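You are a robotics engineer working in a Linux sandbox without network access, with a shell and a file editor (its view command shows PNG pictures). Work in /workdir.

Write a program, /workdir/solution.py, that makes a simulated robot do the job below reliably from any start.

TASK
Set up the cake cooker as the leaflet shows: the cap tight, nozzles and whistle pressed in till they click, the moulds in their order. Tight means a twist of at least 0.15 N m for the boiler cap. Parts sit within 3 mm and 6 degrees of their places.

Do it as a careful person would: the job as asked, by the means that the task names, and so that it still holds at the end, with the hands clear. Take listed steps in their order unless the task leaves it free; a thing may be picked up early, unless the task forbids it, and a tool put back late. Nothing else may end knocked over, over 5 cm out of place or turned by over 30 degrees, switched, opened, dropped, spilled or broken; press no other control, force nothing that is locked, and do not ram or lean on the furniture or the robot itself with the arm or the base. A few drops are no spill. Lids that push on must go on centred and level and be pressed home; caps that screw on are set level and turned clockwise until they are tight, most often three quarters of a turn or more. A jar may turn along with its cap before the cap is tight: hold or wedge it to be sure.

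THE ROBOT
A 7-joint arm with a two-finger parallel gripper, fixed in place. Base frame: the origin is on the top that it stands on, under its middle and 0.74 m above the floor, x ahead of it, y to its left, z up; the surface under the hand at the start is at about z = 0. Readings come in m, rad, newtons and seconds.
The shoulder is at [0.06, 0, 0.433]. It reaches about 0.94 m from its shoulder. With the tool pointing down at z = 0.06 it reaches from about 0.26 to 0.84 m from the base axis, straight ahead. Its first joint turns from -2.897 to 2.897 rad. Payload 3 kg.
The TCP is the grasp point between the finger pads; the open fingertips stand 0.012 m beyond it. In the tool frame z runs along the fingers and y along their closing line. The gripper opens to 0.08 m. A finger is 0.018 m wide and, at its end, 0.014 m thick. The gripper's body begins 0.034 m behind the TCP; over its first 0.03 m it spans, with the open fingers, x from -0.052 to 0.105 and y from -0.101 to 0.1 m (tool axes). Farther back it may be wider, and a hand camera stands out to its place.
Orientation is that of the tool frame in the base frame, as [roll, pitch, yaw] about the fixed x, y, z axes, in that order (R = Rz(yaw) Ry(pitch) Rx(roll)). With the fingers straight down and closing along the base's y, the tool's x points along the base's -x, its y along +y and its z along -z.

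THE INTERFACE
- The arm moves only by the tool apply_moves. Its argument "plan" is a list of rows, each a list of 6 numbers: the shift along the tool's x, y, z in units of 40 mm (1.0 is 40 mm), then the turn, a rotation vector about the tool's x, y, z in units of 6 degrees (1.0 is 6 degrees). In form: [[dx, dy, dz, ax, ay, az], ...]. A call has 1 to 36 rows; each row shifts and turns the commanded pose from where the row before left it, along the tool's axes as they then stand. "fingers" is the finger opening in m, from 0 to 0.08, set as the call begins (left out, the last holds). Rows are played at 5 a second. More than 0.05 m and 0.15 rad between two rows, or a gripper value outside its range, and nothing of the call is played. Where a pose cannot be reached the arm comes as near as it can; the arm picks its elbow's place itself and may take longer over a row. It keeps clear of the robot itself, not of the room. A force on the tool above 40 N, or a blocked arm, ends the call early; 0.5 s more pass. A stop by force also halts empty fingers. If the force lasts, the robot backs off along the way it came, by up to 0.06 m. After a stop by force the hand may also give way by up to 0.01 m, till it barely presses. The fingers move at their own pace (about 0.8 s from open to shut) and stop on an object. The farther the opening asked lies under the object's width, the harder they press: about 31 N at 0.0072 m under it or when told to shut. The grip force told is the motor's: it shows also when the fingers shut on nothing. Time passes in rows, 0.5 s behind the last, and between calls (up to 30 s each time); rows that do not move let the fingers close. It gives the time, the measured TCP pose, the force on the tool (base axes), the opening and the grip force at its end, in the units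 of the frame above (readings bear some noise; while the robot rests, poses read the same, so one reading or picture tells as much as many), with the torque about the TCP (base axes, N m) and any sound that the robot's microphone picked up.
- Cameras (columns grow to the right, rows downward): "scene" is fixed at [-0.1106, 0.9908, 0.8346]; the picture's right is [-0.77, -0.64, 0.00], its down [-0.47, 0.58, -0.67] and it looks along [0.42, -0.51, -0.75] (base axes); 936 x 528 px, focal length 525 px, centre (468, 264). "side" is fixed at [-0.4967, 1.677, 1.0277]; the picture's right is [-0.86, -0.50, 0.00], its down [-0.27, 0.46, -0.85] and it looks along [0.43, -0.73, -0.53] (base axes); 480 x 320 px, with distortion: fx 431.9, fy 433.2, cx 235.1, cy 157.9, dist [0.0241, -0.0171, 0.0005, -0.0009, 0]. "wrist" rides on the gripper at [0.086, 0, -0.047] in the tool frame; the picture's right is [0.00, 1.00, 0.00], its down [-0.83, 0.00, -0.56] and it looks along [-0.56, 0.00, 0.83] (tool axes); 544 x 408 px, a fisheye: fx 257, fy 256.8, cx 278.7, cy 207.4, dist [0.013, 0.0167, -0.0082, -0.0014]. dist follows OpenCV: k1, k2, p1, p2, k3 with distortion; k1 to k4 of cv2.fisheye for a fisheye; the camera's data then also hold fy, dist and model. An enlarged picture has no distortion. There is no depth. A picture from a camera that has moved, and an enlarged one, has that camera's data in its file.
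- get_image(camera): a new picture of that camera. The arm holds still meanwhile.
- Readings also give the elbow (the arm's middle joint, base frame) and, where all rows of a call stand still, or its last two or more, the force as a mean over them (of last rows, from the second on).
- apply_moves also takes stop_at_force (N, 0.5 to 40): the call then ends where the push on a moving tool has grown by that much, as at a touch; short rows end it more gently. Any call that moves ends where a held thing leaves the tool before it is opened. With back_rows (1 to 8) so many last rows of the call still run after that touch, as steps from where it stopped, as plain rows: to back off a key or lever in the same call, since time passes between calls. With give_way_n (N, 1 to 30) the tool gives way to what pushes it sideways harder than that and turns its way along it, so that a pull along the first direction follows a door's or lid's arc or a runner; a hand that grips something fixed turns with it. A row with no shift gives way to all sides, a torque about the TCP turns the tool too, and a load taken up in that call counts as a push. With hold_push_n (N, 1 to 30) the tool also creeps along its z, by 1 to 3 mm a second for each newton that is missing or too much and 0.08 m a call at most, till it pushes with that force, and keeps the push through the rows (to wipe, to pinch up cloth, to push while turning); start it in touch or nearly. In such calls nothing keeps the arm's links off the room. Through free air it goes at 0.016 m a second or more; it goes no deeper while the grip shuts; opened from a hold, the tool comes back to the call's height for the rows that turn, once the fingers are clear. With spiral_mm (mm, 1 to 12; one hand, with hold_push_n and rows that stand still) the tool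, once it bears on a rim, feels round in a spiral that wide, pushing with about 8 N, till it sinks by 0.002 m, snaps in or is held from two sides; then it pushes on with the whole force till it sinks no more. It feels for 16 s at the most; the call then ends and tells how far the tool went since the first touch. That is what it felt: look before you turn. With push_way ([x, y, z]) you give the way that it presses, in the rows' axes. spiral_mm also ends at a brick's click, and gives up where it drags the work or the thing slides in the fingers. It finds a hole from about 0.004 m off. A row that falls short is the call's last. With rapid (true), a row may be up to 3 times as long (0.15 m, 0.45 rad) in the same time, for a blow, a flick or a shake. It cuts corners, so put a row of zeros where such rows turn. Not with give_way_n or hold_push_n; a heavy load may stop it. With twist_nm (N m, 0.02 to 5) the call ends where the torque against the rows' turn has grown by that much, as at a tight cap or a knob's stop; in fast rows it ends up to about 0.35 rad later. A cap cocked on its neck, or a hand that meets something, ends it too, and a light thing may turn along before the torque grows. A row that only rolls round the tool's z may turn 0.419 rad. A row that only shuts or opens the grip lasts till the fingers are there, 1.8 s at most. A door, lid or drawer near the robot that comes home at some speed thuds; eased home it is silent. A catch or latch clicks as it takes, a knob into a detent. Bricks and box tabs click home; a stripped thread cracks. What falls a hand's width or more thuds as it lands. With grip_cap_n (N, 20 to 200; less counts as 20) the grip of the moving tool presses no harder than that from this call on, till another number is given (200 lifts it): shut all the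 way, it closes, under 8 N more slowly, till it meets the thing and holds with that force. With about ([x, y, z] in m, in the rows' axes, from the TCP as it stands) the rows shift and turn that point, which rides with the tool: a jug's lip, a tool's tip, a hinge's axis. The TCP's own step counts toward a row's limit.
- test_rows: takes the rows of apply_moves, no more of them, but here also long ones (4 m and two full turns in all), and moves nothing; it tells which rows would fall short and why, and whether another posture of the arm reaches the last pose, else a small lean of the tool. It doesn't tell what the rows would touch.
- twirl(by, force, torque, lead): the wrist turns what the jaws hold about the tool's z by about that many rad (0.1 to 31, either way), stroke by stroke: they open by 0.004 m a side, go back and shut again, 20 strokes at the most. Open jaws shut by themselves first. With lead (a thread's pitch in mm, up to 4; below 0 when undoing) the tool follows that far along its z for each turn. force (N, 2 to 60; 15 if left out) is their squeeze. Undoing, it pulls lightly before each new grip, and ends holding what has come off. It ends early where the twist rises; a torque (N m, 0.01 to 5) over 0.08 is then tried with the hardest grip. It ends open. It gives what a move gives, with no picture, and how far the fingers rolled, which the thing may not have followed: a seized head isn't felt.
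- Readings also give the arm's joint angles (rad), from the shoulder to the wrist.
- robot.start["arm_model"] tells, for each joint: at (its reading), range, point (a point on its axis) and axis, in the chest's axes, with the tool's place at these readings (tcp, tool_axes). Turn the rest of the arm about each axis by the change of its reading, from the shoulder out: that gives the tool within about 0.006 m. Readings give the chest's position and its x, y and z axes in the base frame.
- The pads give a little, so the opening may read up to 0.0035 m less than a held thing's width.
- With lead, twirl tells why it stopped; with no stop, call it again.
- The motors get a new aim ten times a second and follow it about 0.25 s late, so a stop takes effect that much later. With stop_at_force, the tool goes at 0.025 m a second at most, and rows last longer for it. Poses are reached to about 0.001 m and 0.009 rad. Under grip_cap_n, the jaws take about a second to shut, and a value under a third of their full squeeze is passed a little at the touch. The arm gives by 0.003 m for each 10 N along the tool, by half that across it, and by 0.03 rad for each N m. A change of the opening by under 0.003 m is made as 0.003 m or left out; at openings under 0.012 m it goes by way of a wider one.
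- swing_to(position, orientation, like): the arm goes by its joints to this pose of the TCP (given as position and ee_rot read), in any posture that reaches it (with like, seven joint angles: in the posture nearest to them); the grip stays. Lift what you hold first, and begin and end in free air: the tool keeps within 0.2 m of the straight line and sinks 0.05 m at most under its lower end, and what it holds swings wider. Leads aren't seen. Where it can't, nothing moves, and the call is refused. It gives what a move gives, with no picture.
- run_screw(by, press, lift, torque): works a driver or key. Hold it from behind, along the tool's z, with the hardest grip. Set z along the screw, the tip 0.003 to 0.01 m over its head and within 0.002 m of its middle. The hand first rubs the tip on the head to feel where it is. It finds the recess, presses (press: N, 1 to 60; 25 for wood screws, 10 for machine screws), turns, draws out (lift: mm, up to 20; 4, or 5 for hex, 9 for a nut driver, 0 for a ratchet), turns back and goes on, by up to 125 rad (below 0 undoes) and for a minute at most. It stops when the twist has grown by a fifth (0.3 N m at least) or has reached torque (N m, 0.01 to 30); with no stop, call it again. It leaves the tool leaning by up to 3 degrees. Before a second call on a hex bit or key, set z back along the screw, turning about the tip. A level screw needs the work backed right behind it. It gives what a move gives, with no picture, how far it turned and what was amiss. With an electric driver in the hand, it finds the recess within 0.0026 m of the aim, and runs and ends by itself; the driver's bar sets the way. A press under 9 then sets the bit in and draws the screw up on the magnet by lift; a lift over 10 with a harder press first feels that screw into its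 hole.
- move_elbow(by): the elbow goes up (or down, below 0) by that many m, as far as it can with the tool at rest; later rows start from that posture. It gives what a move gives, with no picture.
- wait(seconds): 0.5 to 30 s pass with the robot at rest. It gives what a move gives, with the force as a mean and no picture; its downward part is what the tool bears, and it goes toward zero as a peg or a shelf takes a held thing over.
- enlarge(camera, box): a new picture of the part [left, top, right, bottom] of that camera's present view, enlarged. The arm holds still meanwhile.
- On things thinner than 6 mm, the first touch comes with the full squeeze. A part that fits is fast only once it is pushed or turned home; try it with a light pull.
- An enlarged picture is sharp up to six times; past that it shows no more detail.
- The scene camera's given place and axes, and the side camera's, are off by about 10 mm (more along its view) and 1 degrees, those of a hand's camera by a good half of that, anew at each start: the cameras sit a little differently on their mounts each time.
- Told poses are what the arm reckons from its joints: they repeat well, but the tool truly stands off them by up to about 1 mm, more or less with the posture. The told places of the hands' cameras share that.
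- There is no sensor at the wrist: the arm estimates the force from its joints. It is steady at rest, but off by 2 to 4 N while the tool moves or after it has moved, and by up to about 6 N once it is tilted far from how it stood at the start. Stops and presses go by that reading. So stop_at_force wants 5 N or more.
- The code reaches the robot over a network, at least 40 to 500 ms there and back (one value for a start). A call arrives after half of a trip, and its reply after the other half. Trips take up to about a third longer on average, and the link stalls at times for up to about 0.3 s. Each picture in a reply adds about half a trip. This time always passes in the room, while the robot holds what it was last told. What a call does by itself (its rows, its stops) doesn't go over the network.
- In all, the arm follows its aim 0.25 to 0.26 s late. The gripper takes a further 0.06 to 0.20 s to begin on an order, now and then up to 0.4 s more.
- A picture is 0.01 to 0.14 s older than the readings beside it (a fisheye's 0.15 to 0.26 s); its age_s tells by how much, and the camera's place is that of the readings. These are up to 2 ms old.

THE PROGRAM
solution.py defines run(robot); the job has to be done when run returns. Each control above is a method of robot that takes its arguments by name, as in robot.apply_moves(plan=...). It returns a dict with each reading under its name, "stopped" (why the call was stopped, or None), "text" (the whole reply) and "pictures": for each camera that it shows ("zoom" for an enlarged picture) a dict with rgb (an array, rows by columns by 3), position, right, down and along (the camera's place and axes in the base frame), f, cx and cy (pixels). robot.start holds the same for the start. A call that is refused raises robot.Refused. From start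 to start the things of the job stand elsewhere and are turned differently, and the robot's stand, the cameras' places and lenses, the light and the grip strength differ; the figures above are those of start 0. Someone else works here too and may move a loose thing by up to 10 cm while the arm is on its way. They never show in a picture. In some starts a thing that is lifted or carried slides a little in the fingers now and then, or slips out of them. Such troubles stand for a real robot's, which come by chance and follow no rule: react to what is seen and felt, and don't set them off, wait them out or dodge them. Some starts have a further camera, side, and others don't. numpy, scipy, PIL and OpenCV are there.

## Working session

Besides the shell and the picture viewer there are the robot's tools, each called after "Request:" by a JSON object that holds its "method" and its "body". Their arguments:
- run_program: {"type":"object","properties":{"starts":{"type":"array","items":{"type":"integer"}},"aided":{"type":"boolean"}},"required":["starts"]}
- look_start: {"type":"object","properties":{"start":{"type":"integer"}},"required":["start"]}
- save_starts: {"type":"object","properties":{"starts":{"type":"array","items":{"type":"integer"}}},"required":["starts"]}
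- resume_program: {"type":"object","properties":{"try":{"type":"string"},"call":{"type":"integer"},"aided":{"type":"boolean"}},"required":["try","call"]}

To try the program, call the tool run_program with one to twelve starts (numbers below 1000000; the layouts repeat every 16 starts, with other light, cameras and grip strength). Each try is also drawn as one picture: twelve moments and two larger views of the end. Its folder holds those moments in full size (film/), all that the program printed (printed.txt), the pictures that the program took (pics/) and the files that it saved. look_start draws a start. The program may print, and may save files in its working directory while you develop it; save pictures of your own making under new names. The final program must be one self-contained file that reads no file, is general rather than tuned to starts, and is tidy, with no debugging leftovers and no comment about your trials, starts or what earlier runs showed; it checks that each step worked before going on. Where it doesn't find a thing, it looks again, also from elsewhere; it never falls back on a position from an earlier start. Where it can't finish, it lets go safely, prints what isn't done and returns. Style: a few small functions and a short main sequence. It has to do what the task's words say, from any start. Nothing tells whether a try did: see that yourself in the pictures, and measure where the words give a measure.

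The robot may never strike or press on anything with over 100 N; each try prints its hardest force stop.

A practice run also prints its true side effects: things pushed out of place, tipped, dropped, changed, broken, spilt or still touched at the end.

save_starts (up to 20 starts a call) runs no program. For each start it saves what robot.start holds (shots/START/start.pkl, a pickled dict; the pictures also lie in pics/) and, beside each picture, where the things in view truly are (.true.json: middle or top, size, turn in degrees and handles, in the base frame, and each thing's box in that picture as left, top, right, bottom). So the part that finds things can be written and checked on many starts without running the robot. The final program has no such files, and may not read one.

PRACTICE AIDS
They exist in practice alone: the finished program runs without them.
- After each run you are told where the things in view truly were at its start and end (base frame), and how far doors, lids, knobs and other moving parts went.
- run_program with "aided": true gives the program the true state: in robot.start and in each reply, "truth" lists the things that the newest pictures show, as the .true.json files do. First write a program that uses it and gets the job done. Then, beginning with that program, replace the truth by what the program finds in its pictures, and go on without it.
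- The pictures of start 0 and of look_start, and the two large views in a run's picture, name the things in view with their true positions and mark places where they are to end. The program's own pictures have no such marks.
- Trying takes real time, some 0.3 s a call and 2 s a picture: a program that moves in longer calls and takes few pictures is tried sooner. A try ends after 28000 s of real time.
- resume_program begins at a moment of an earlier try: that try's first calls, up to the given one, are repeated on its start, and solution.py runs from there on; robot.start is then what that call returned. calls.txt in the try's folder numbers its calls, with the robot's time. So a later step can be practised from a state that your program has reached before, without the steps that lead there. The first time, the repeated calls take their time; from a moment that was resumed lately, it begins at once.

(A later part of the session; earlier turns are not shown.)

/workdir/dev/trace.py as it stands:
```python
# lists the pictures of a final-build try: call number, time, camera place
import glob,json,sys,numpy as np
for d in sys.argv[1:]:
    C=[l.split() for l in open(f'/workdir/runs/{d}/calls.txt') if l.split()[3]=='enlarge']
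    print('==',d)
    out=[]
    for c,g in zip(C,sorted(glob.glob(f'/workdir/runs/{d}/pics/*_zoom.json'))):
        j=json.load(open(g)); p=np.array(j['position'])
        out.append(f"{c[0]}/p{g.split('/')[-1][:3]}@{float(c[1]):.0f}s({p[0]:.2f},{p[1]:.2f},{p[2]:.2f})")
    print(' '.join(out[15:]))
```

```bash
cd /workdir && mkdir -p dev/check && cat > dev/check/mont.py <<'E'
import sys,cv2,numpy as np
def mont(name,rows):
    R=[]
    for d,ps in rows:
        r=[]
        for p in ps:
            im=cv2.imread(f'/workdir/runs/{d}/pics/{p:03d}_zoom.png')
            h,w=im.shape[:2]; s=min(480/w,380/h); im=cv2.resize(im,None,fx=s,fy=s,interpolation=cv2.INTER_AREA)
            c=np.zeros((380,480,3),np.uint8); c[:im.shape[0],:im.shape[1]]=im
            cv2.putText(c,f'{d[-3:]} p{p}',(5,22),0,0.7,(255,0,255),2); r.append(c)
        while len(r)<4: r.append(np.zeros((380,480,3),np.uint8))
        R.append(np.hstack(r))
    cv2.imwrite(f'/workdir/dev/check/{name}.png',np.vstack(R))
mont('a',[('036_start312',[187,198,210,226]),('036_start312',[357,376,391,416]),('036_start312',[429,452,466,499])])
mont('b',[('035_start306',[315,340,353]),('035_start306',[449,451,458,473]),('035_start308',[290,291,298,311])])
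mont('c',[('036_start315',[435,436,443,455]),('036_start317',[348,366,382]),('036_start318',[314,334,346]),('036_start318',[379,400,413])])
mont('d',[('035_start307',[280,295,308,343]),('035_start307',[367,380,418,451])])
E
python3 dev/check/mont.py; for r in "036_start312 156 177" "036_start312 316 334" "035_start307 243 257" "036_start317 308 325" "036_start318 277 296" "036_start318 339 359"; do set -- $r; echo "== $r"; sed -n "$2,$3p" runs/$1/calls.txt | awk '{printf "%s:%s:%s ",$1,$2,$4}'; echo; done
```

```text
== 036_start312 156 177
156:289.9:enlarge 157:290.4:test_rows 158:292.9:apply_moves 159:294.2:apply_moves 160:296.3:apply_moves 161:297.6:apply_moves 162:299.2:apply_moves 163:300.8:apply_moves 164:302.1:apply_moves 165:306.0:apply_moves 166:306.2:enlarge 167:307.6:apply_moves 168:311.7:apply_moves 169:316.9:apply_moves 170:317.9:apply_moves 171:319.4:apply_moves 172:320.7:apply_moves 173:322.4:apply_moves 174:322.8:test_rows 175:326.1:apply_moves 176:327.2:apply_moves 177:327.4:enlarge 
== 036_start312 316 334
316:520.1:enlarge 317:520.6:test_rows 318:523.1:apply_moves 319:524.4:apply_moves 320:526.2:apply_moves 321:527.5:apply_moves 322:528.8:apply_moves 323:530.1:apply_moves 324:531.6:apply_moves 325:532.9:apply_moves 326:534.1:apply_moves 327:536.0:apply_moves 328:537.1:apply_moves 329:538.6:apply_moves 330:539.9:apply_moves 331:541.8:apply_moves 332:542.2:test_rows 333:544.9:apply_moves 334:545.1:enlarge 
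== 035_start307 243 257
243:382.3:enlarge 244:382.6:test_rows 245:385.0:apply_moves 246:386.2:apply_moves 247:388.1:apply_moves 248:389.3:apply_moves 249:390.9:apply_moves 250:391.9:apply_moves 251:393.3:apply_moves 252:394.4:apply_moves 253:396.2:apply_moves 254:396.5:test_rows 255:397.8:apply_moves 256:400.4:apply_moves 257:400.4:enlarge 
== 036_start317 308 325
308:478.4:enlarge 309:478.8:test_rows 310:481.2:apply_moves 311:482.4:apply_moves 312:483.6:apply_moves 313:484.7:apply_moves 314:486.6:apply_moves 315:487.8:apply_moves 316:489.0:apply_moves 317:490.4:apply_moves 318:491.6:apply_moves 319:492.7:apply_moves 320:494.1:apply_moves 321:495.2:apply_moves 322:497.1:apply_moves 323:497.4:test_rows 324:501.6:apply_moves 325:501.6:enlarge 
== 036_start318 277 296
277:423.0:enlarge 278:423.4:test_rows 279:425.8:apply_moves 280:426.9:apply_moves 281:428.1:apply_moves 282:429.3:apply_moves 283:431.1:apply_moves 284:432.2:apply_moves 285:433.4:apply_moves 286:434.7:apply_moves 287:436.1:apply_moves 288:437.5:apply_moves 289:438.5:apply_moves 290:439.9:apply_moves 291:441.1:apply_moves 292:442.8:apply_moves 293:443.1:test_rows 294:444.3:apply_moves 295:445.8:apply_moves 296:445.9:enlarge 
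== 036_start318 339 359
339:506.8:enlarge 340:507.1:test_rows 341:509.5:apply_moves 342:510.7:apply_moves 343:511.9:apply_moves 344:513.0:apply_moves 345:515.0:apply_moves 346:516.2:apply_moves 347:517.8:apply_moves 348:519.0:apply_moves 349:520.2:apply_moves 350:521.2:apply_moves 351:522.7:apply_moves 352:524.2:apply_moves 353:524.4:test_rows 354:526.4:apply_moves 355:530.8:swing_to 356:532.6:apply_moves 357:532.9:test_rows 358:536.9:apply_moves 359:536.9:enlarge 
```

View /workdir/dev/check/a.png

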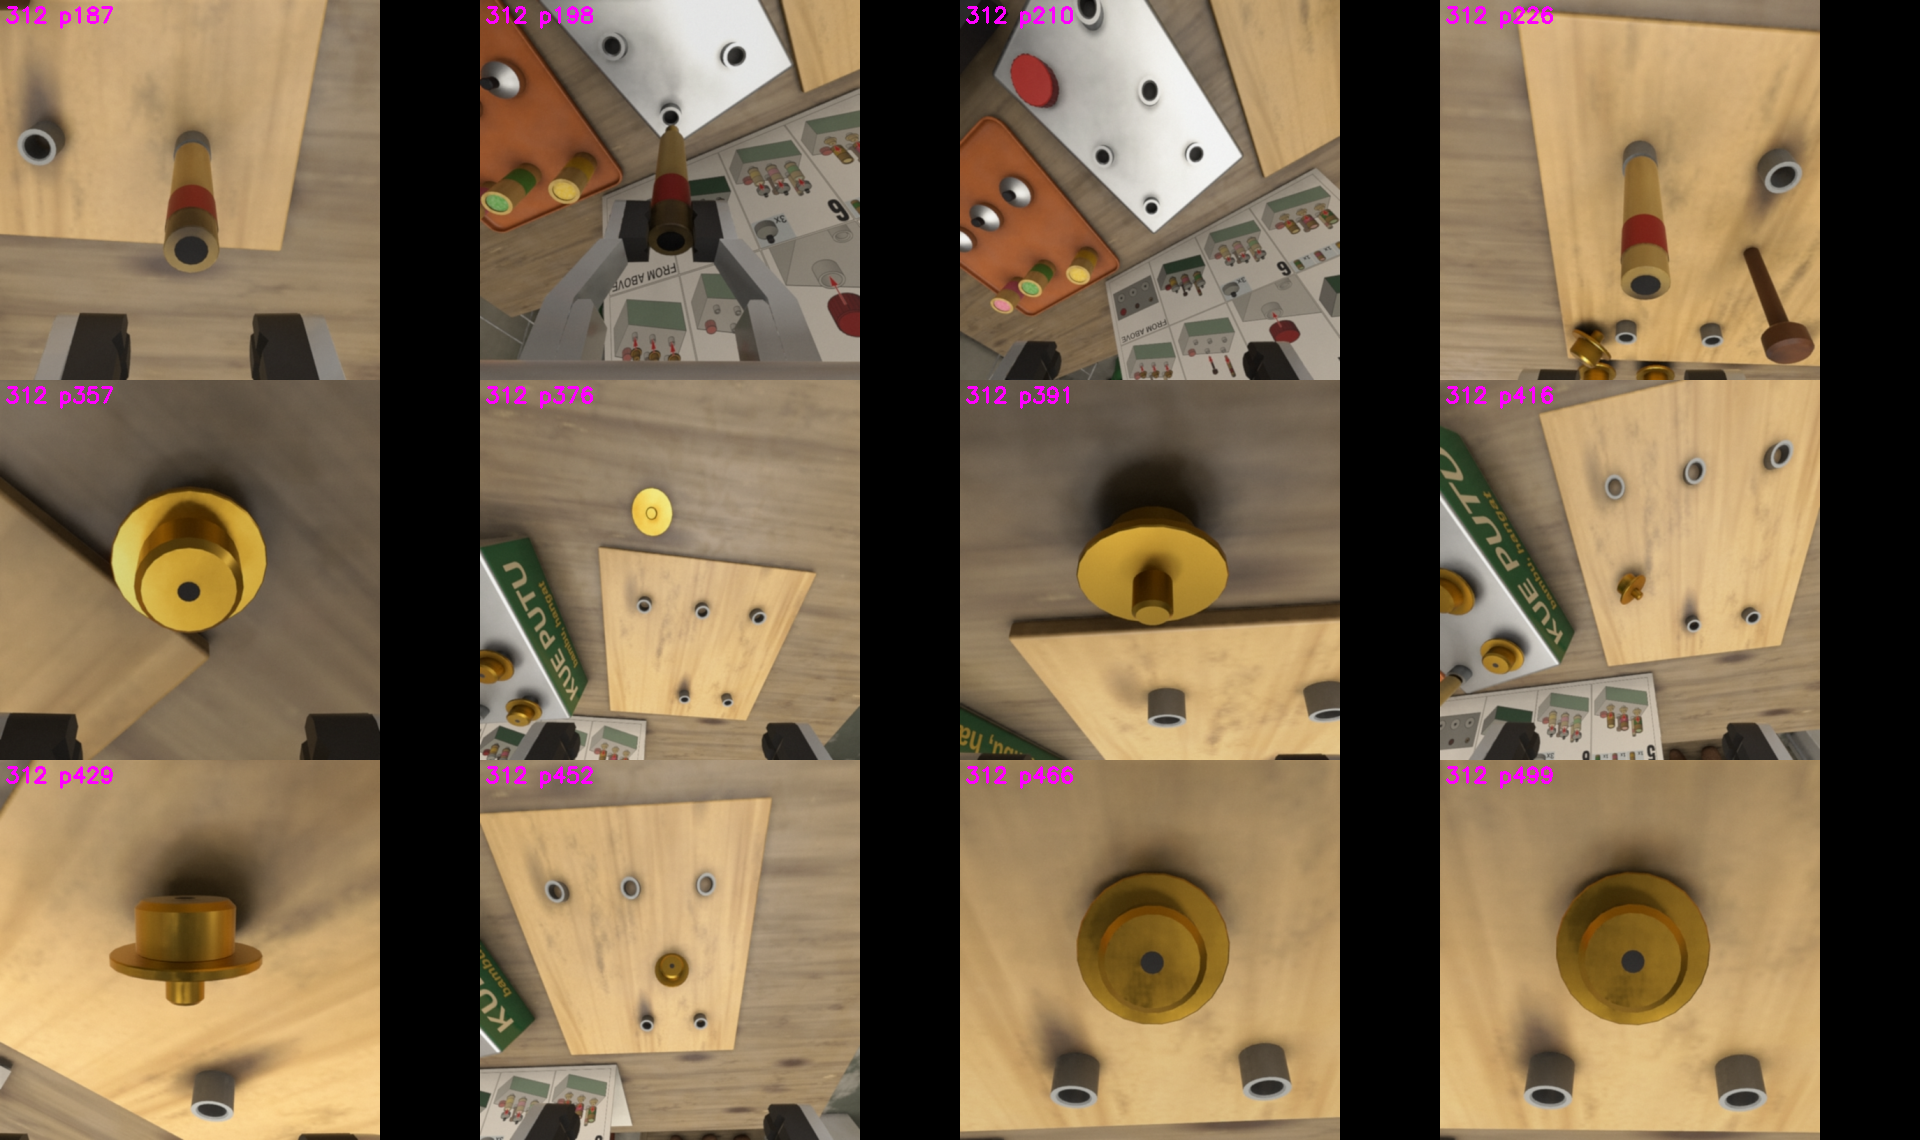

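View /workdir/dev/check/b.png

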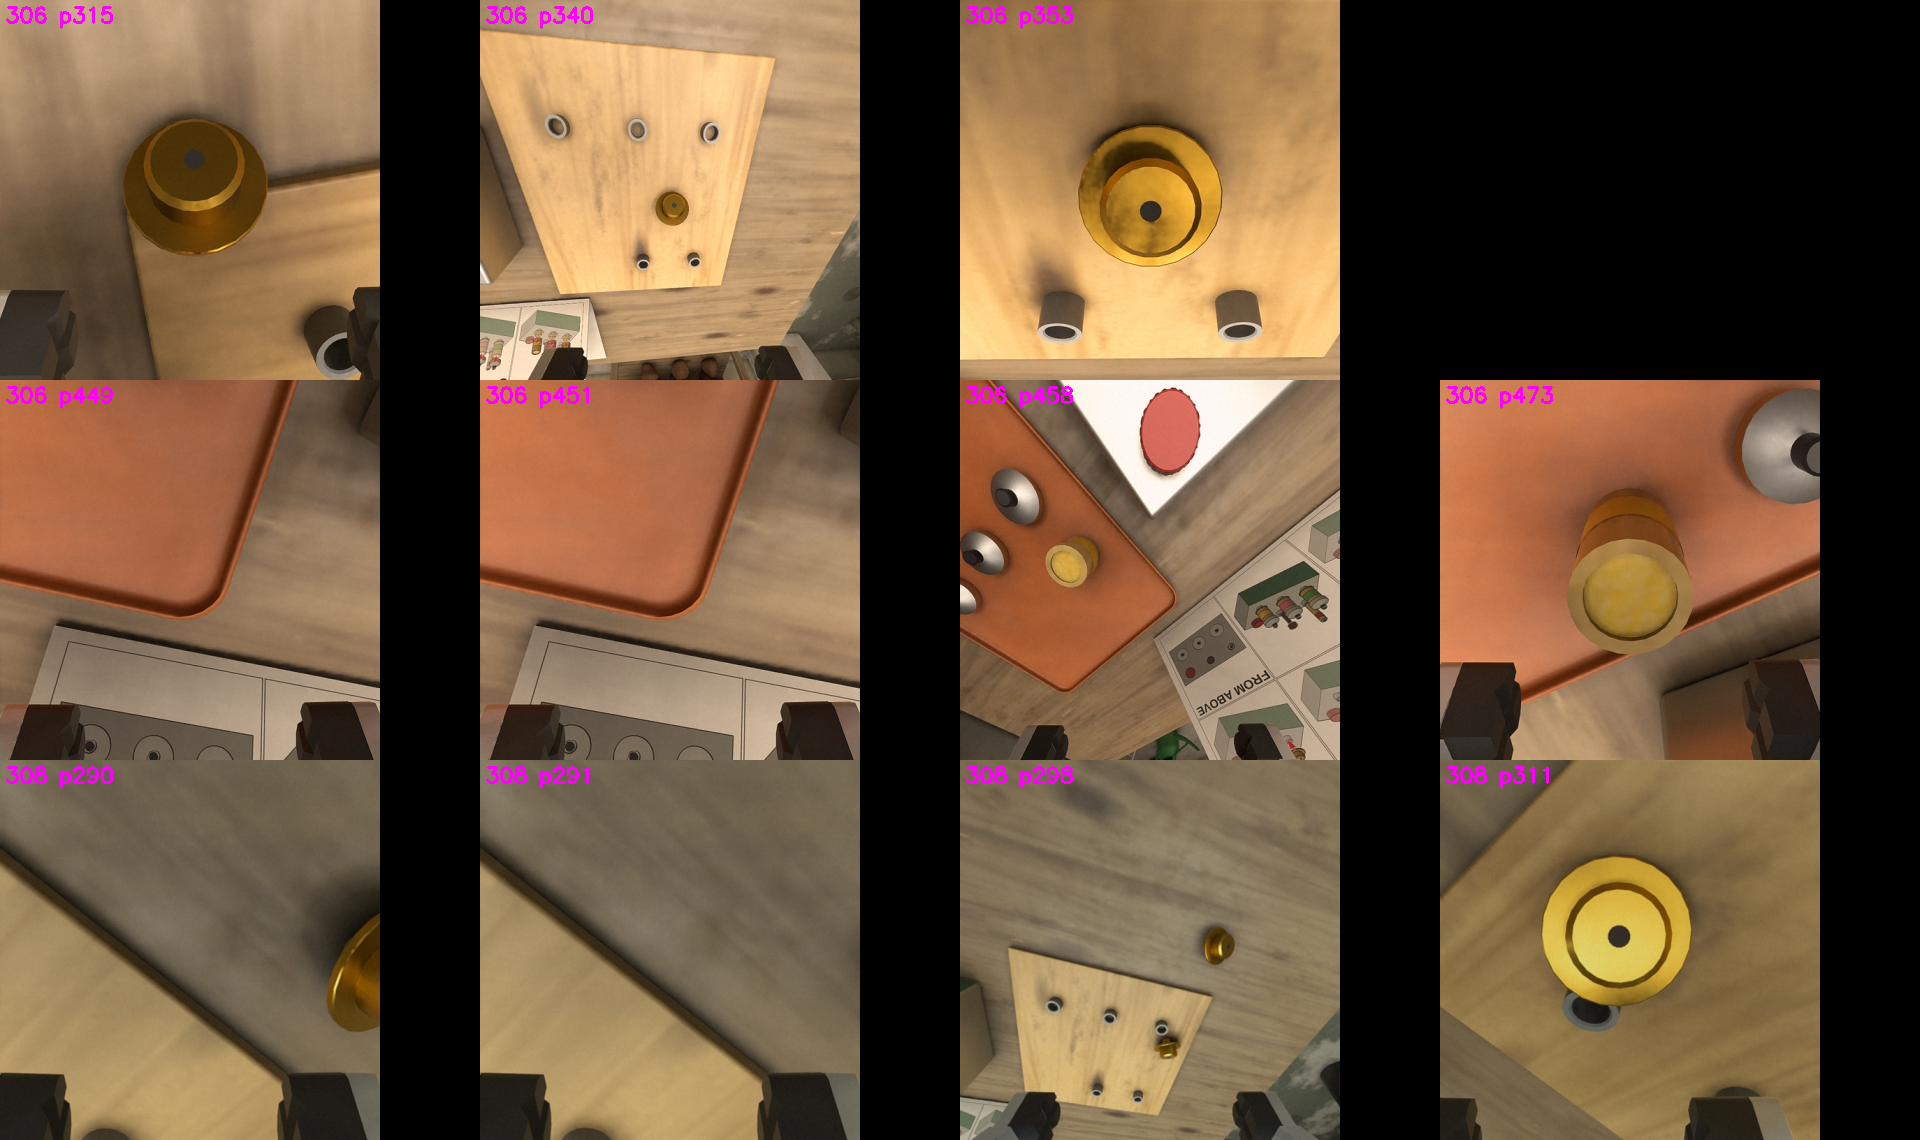

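View /workdir/dev/check/c.png

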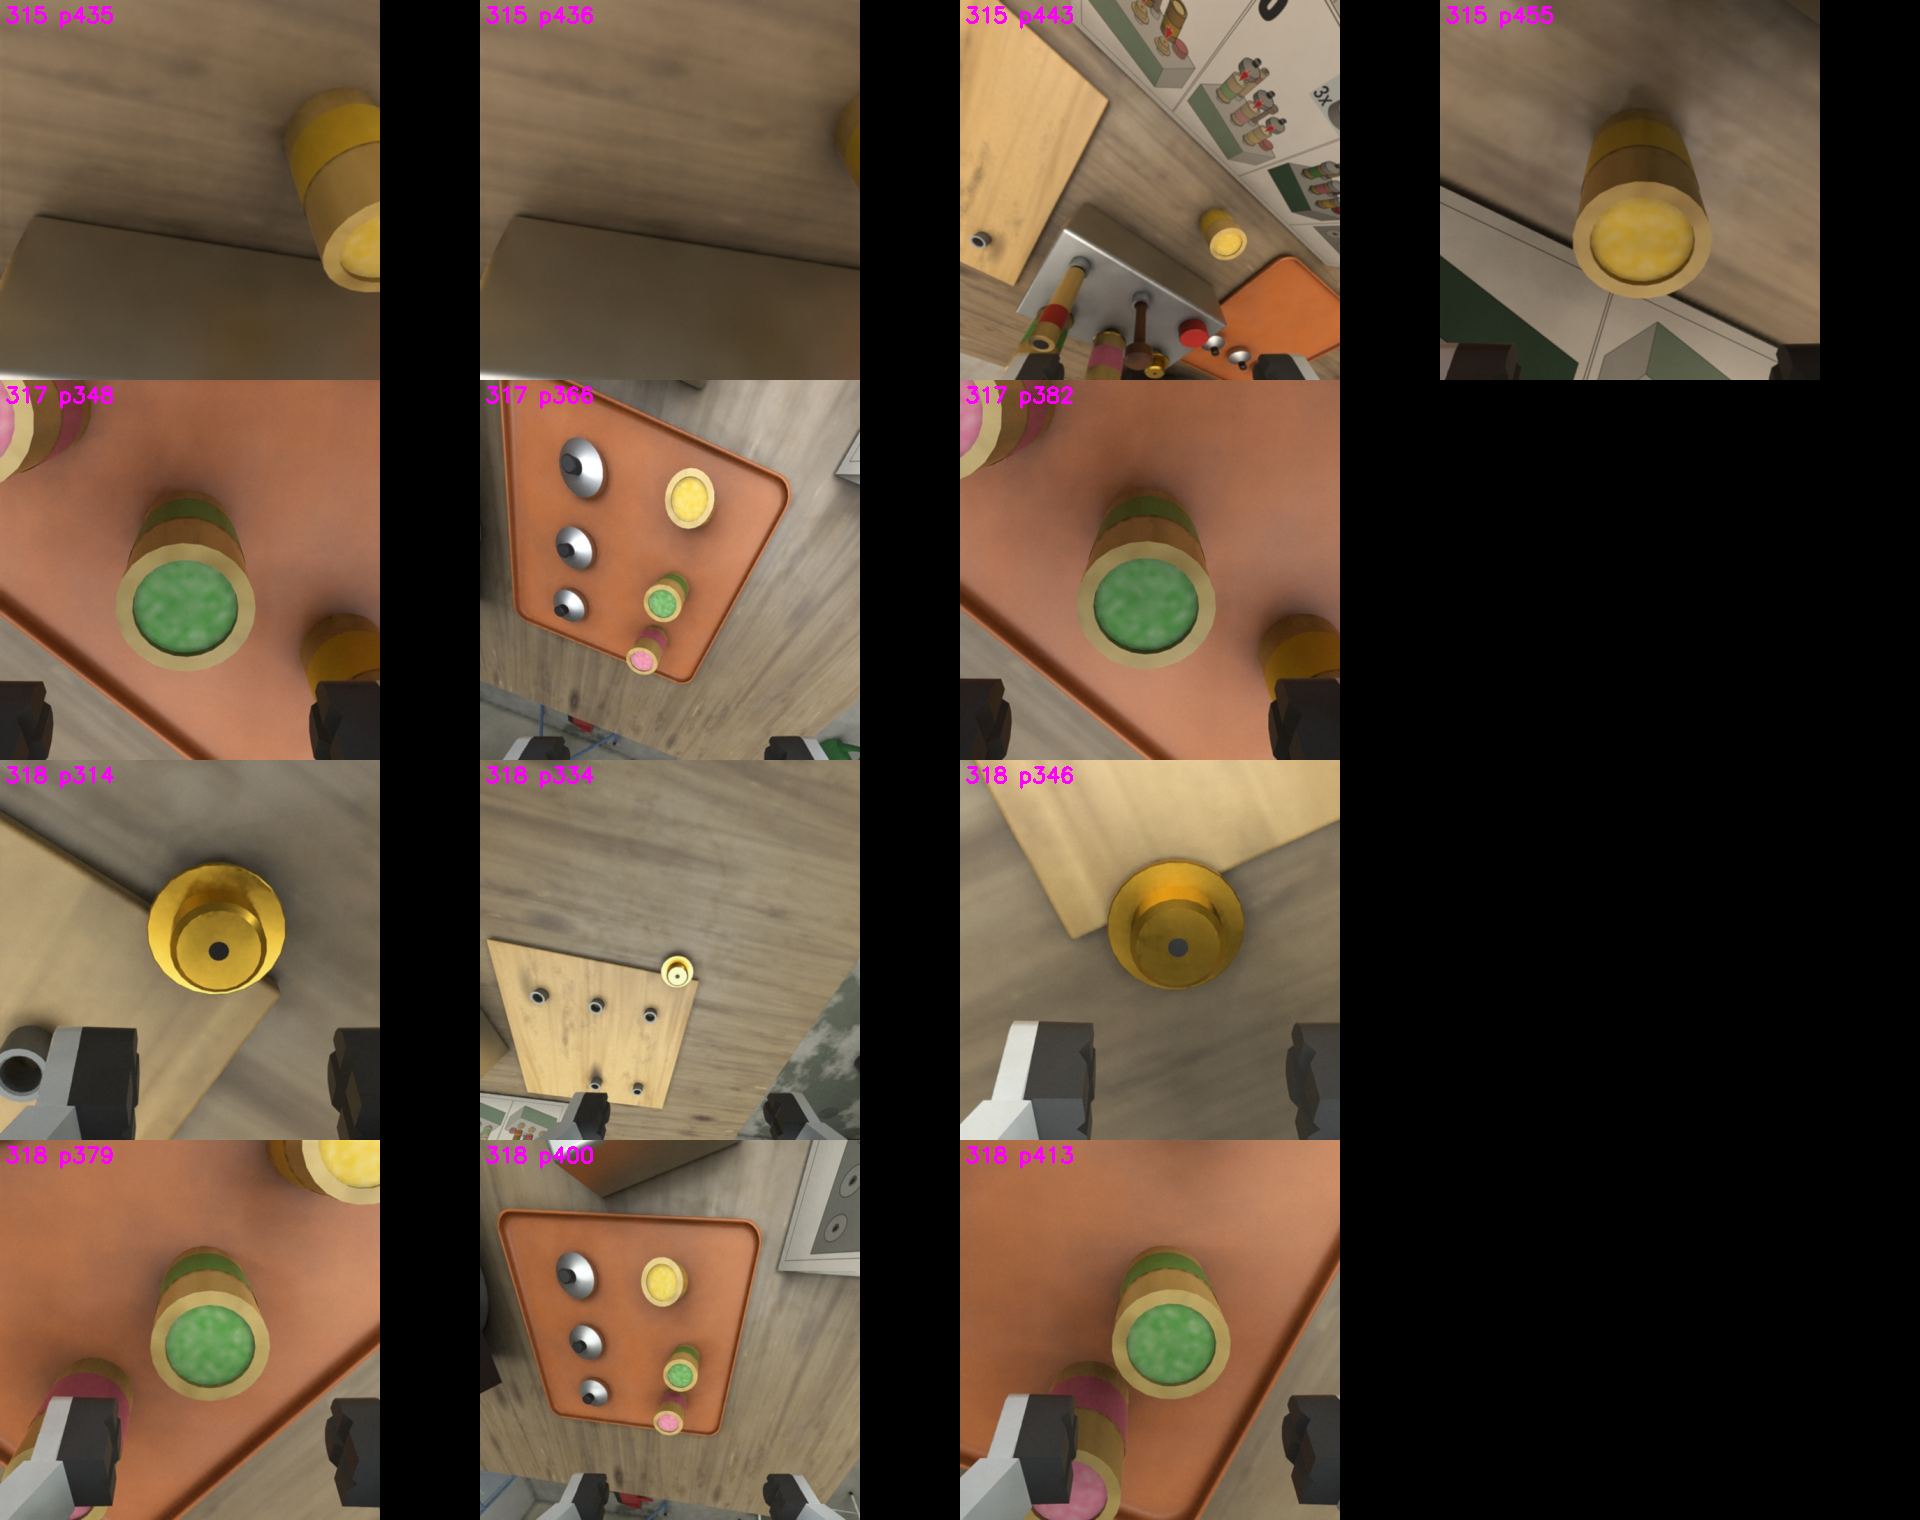

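View /workdir/dev/check/d.png

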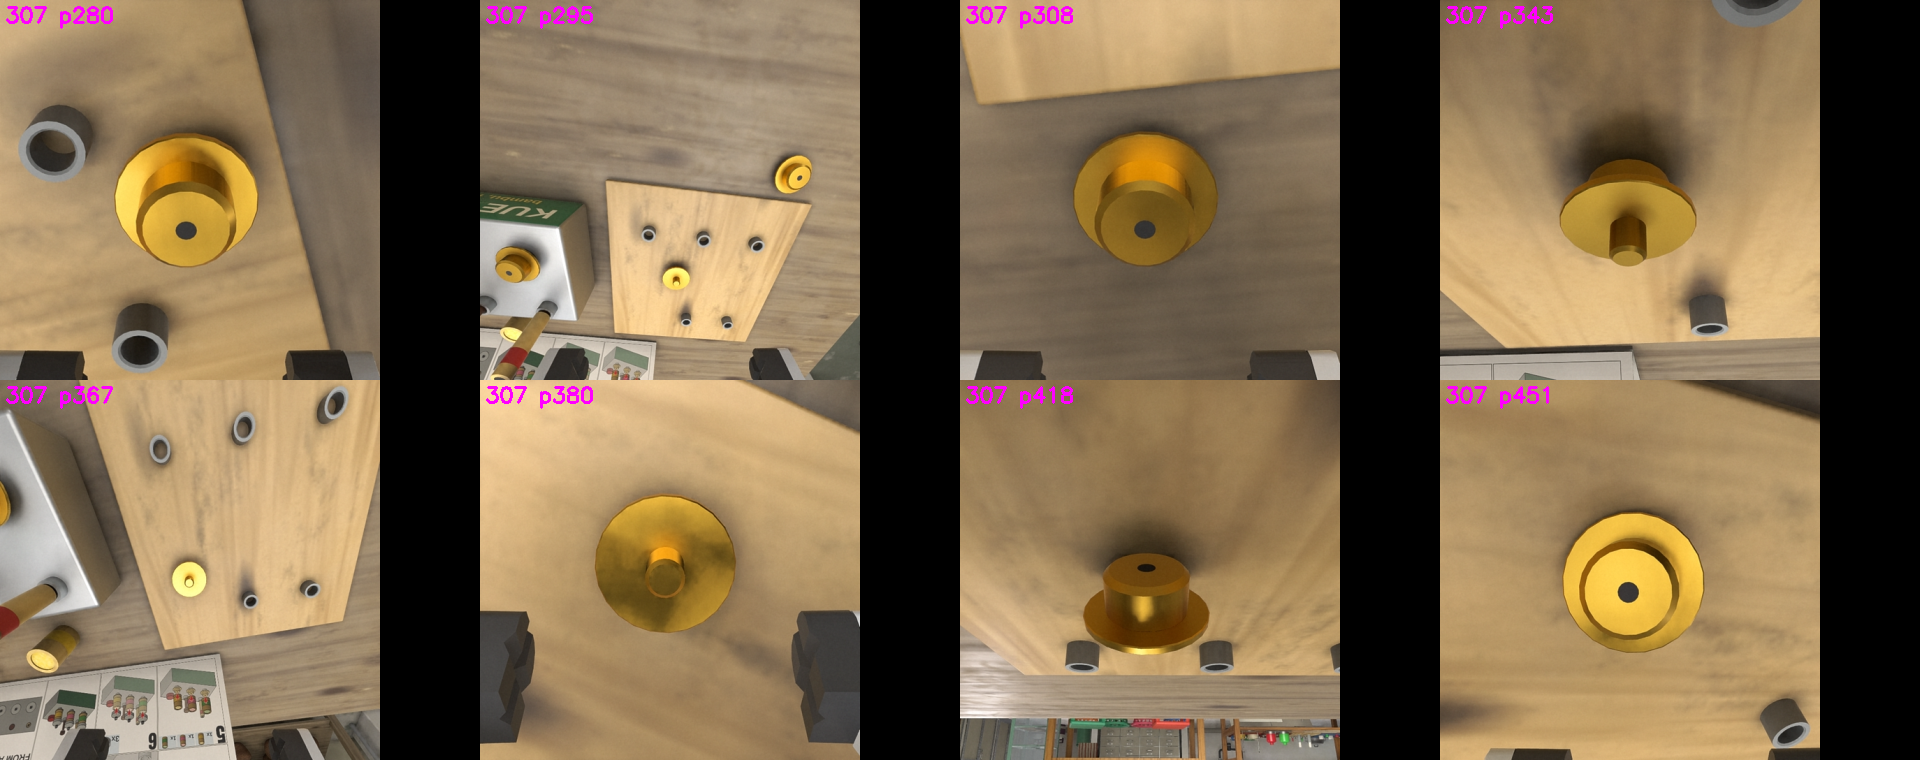

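```bash
cd /workdir && for d in runs/035_start* runs/036_start*; do md5sum $d/solution.py; done | awk '{print $1}' | sort | uniq -c; python3 dev/trace.py 035_start309 036_start313 036_start314 036_start319 | grep -o -E "^==.*|[0-9]+/p[0-9]+@[0-9]+s\([^)]*\)" | awk '/^==/{printf "\n%s n=",$2; next}{printf "."}'; echo; python3 dev/trace.py 036_start313 | cut -c1-1100; sed -n '/^def pick_up/,/^def /p' solution.py; grep -n -E "open\(|\.load|truth|imread|imwrite" solution.py
```

```text
     16 3d47b96f7a48b6e3eb4068f641e0c96b

035_start309 n=...........................................................................
036_start313 n=...............................................................................
036_start314 n=...........................................................................
036_start319 n=...........................................................................
== 036_start313
54/p066@97s(0.46,0.44,0.15) 67/p082@115s(0.37,0.32,0.22) 68/p083@116s(0.37,0.32,0.22) 71/p086@118s(0.37,0.32,0.19) 72/p087@118s(0.37,0.32,0.19) 80/p097@127s(0.37,0.32,0.23) 153/p184@292s(0.46,0.72,0.22) 163/p195@308s(0.20,0.29,0.29) 164/p196@308s(0.20,0.29,0.29) 167/p199@310s(0.20,0.29,0.26) 168/p200@310s(0.20,0.29,0.26) 177/p210@322s(0.20,0.29,0.29) 183/p216@334s(0.56,0.64,0.16) 206/p241@371s(0.31,0.72,0.29) 209/p244@376s(0.32,0.56,0.29) 212/p248@380s(0.17,0.64,0.29) 218/p254@395s(0.41,0.63,0.10) 230/p267@414s(0.27,0.38,0.32) 231/p268@415s(0.27,0.38,0.32) 234/p271@416s(0.26,0.38,0.29) 235/p272@417s(0.26,0.38,0.29) 243/p281@427s(0.26,0.38,0.32) 249/p287@435s(0.24,0.49,0.16) 262/p301@456s(0.19,0.22,0.23) 263/p302@457s(0.19,0.22,0.23) 266/p305@458s(0.19,0.22,0.21) 267/p306@459s(0.19,0.22,0.21) 274/p313@469s(0.19,0.22,0.24) 281/p321@481s(0.29,0.78,0.18) 293/p334@504s(0.22,0.32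,0.24) 294/p335@505s(0.22,0.32,0.24) 297/p338@506s(0.22,0.32,0.22) 298/p339@507s(0.22,0.32,0.22) 305/p346@517s(0.22,0.32,0.25) 313/p355@533s(0.18,0.82,0.15) 325/p367@554s(0.29,0.27,0.23) 326/p368@555s(0.29,0.27,0.2
def pick_up(table, part, plan):
    """Grips a part and lifts it a little. For setting it aside, any hold on it will do."""
    arm = table.arm
    reach_down(arm, plan.take)
    arm.fingers(0)
    table.loose.remove(part)
    width = max(arm.opening, 10 * MM) if plan.aside else plan.width
    check_grip(arm, width)
    table.held, table.plan = plan.held, plan
    arm.play(rows_along([arm.pose, arm.pose.shifted(0.03 * UP)], 0.01))
    check_grip(arm, width)


def let_go(table):
```

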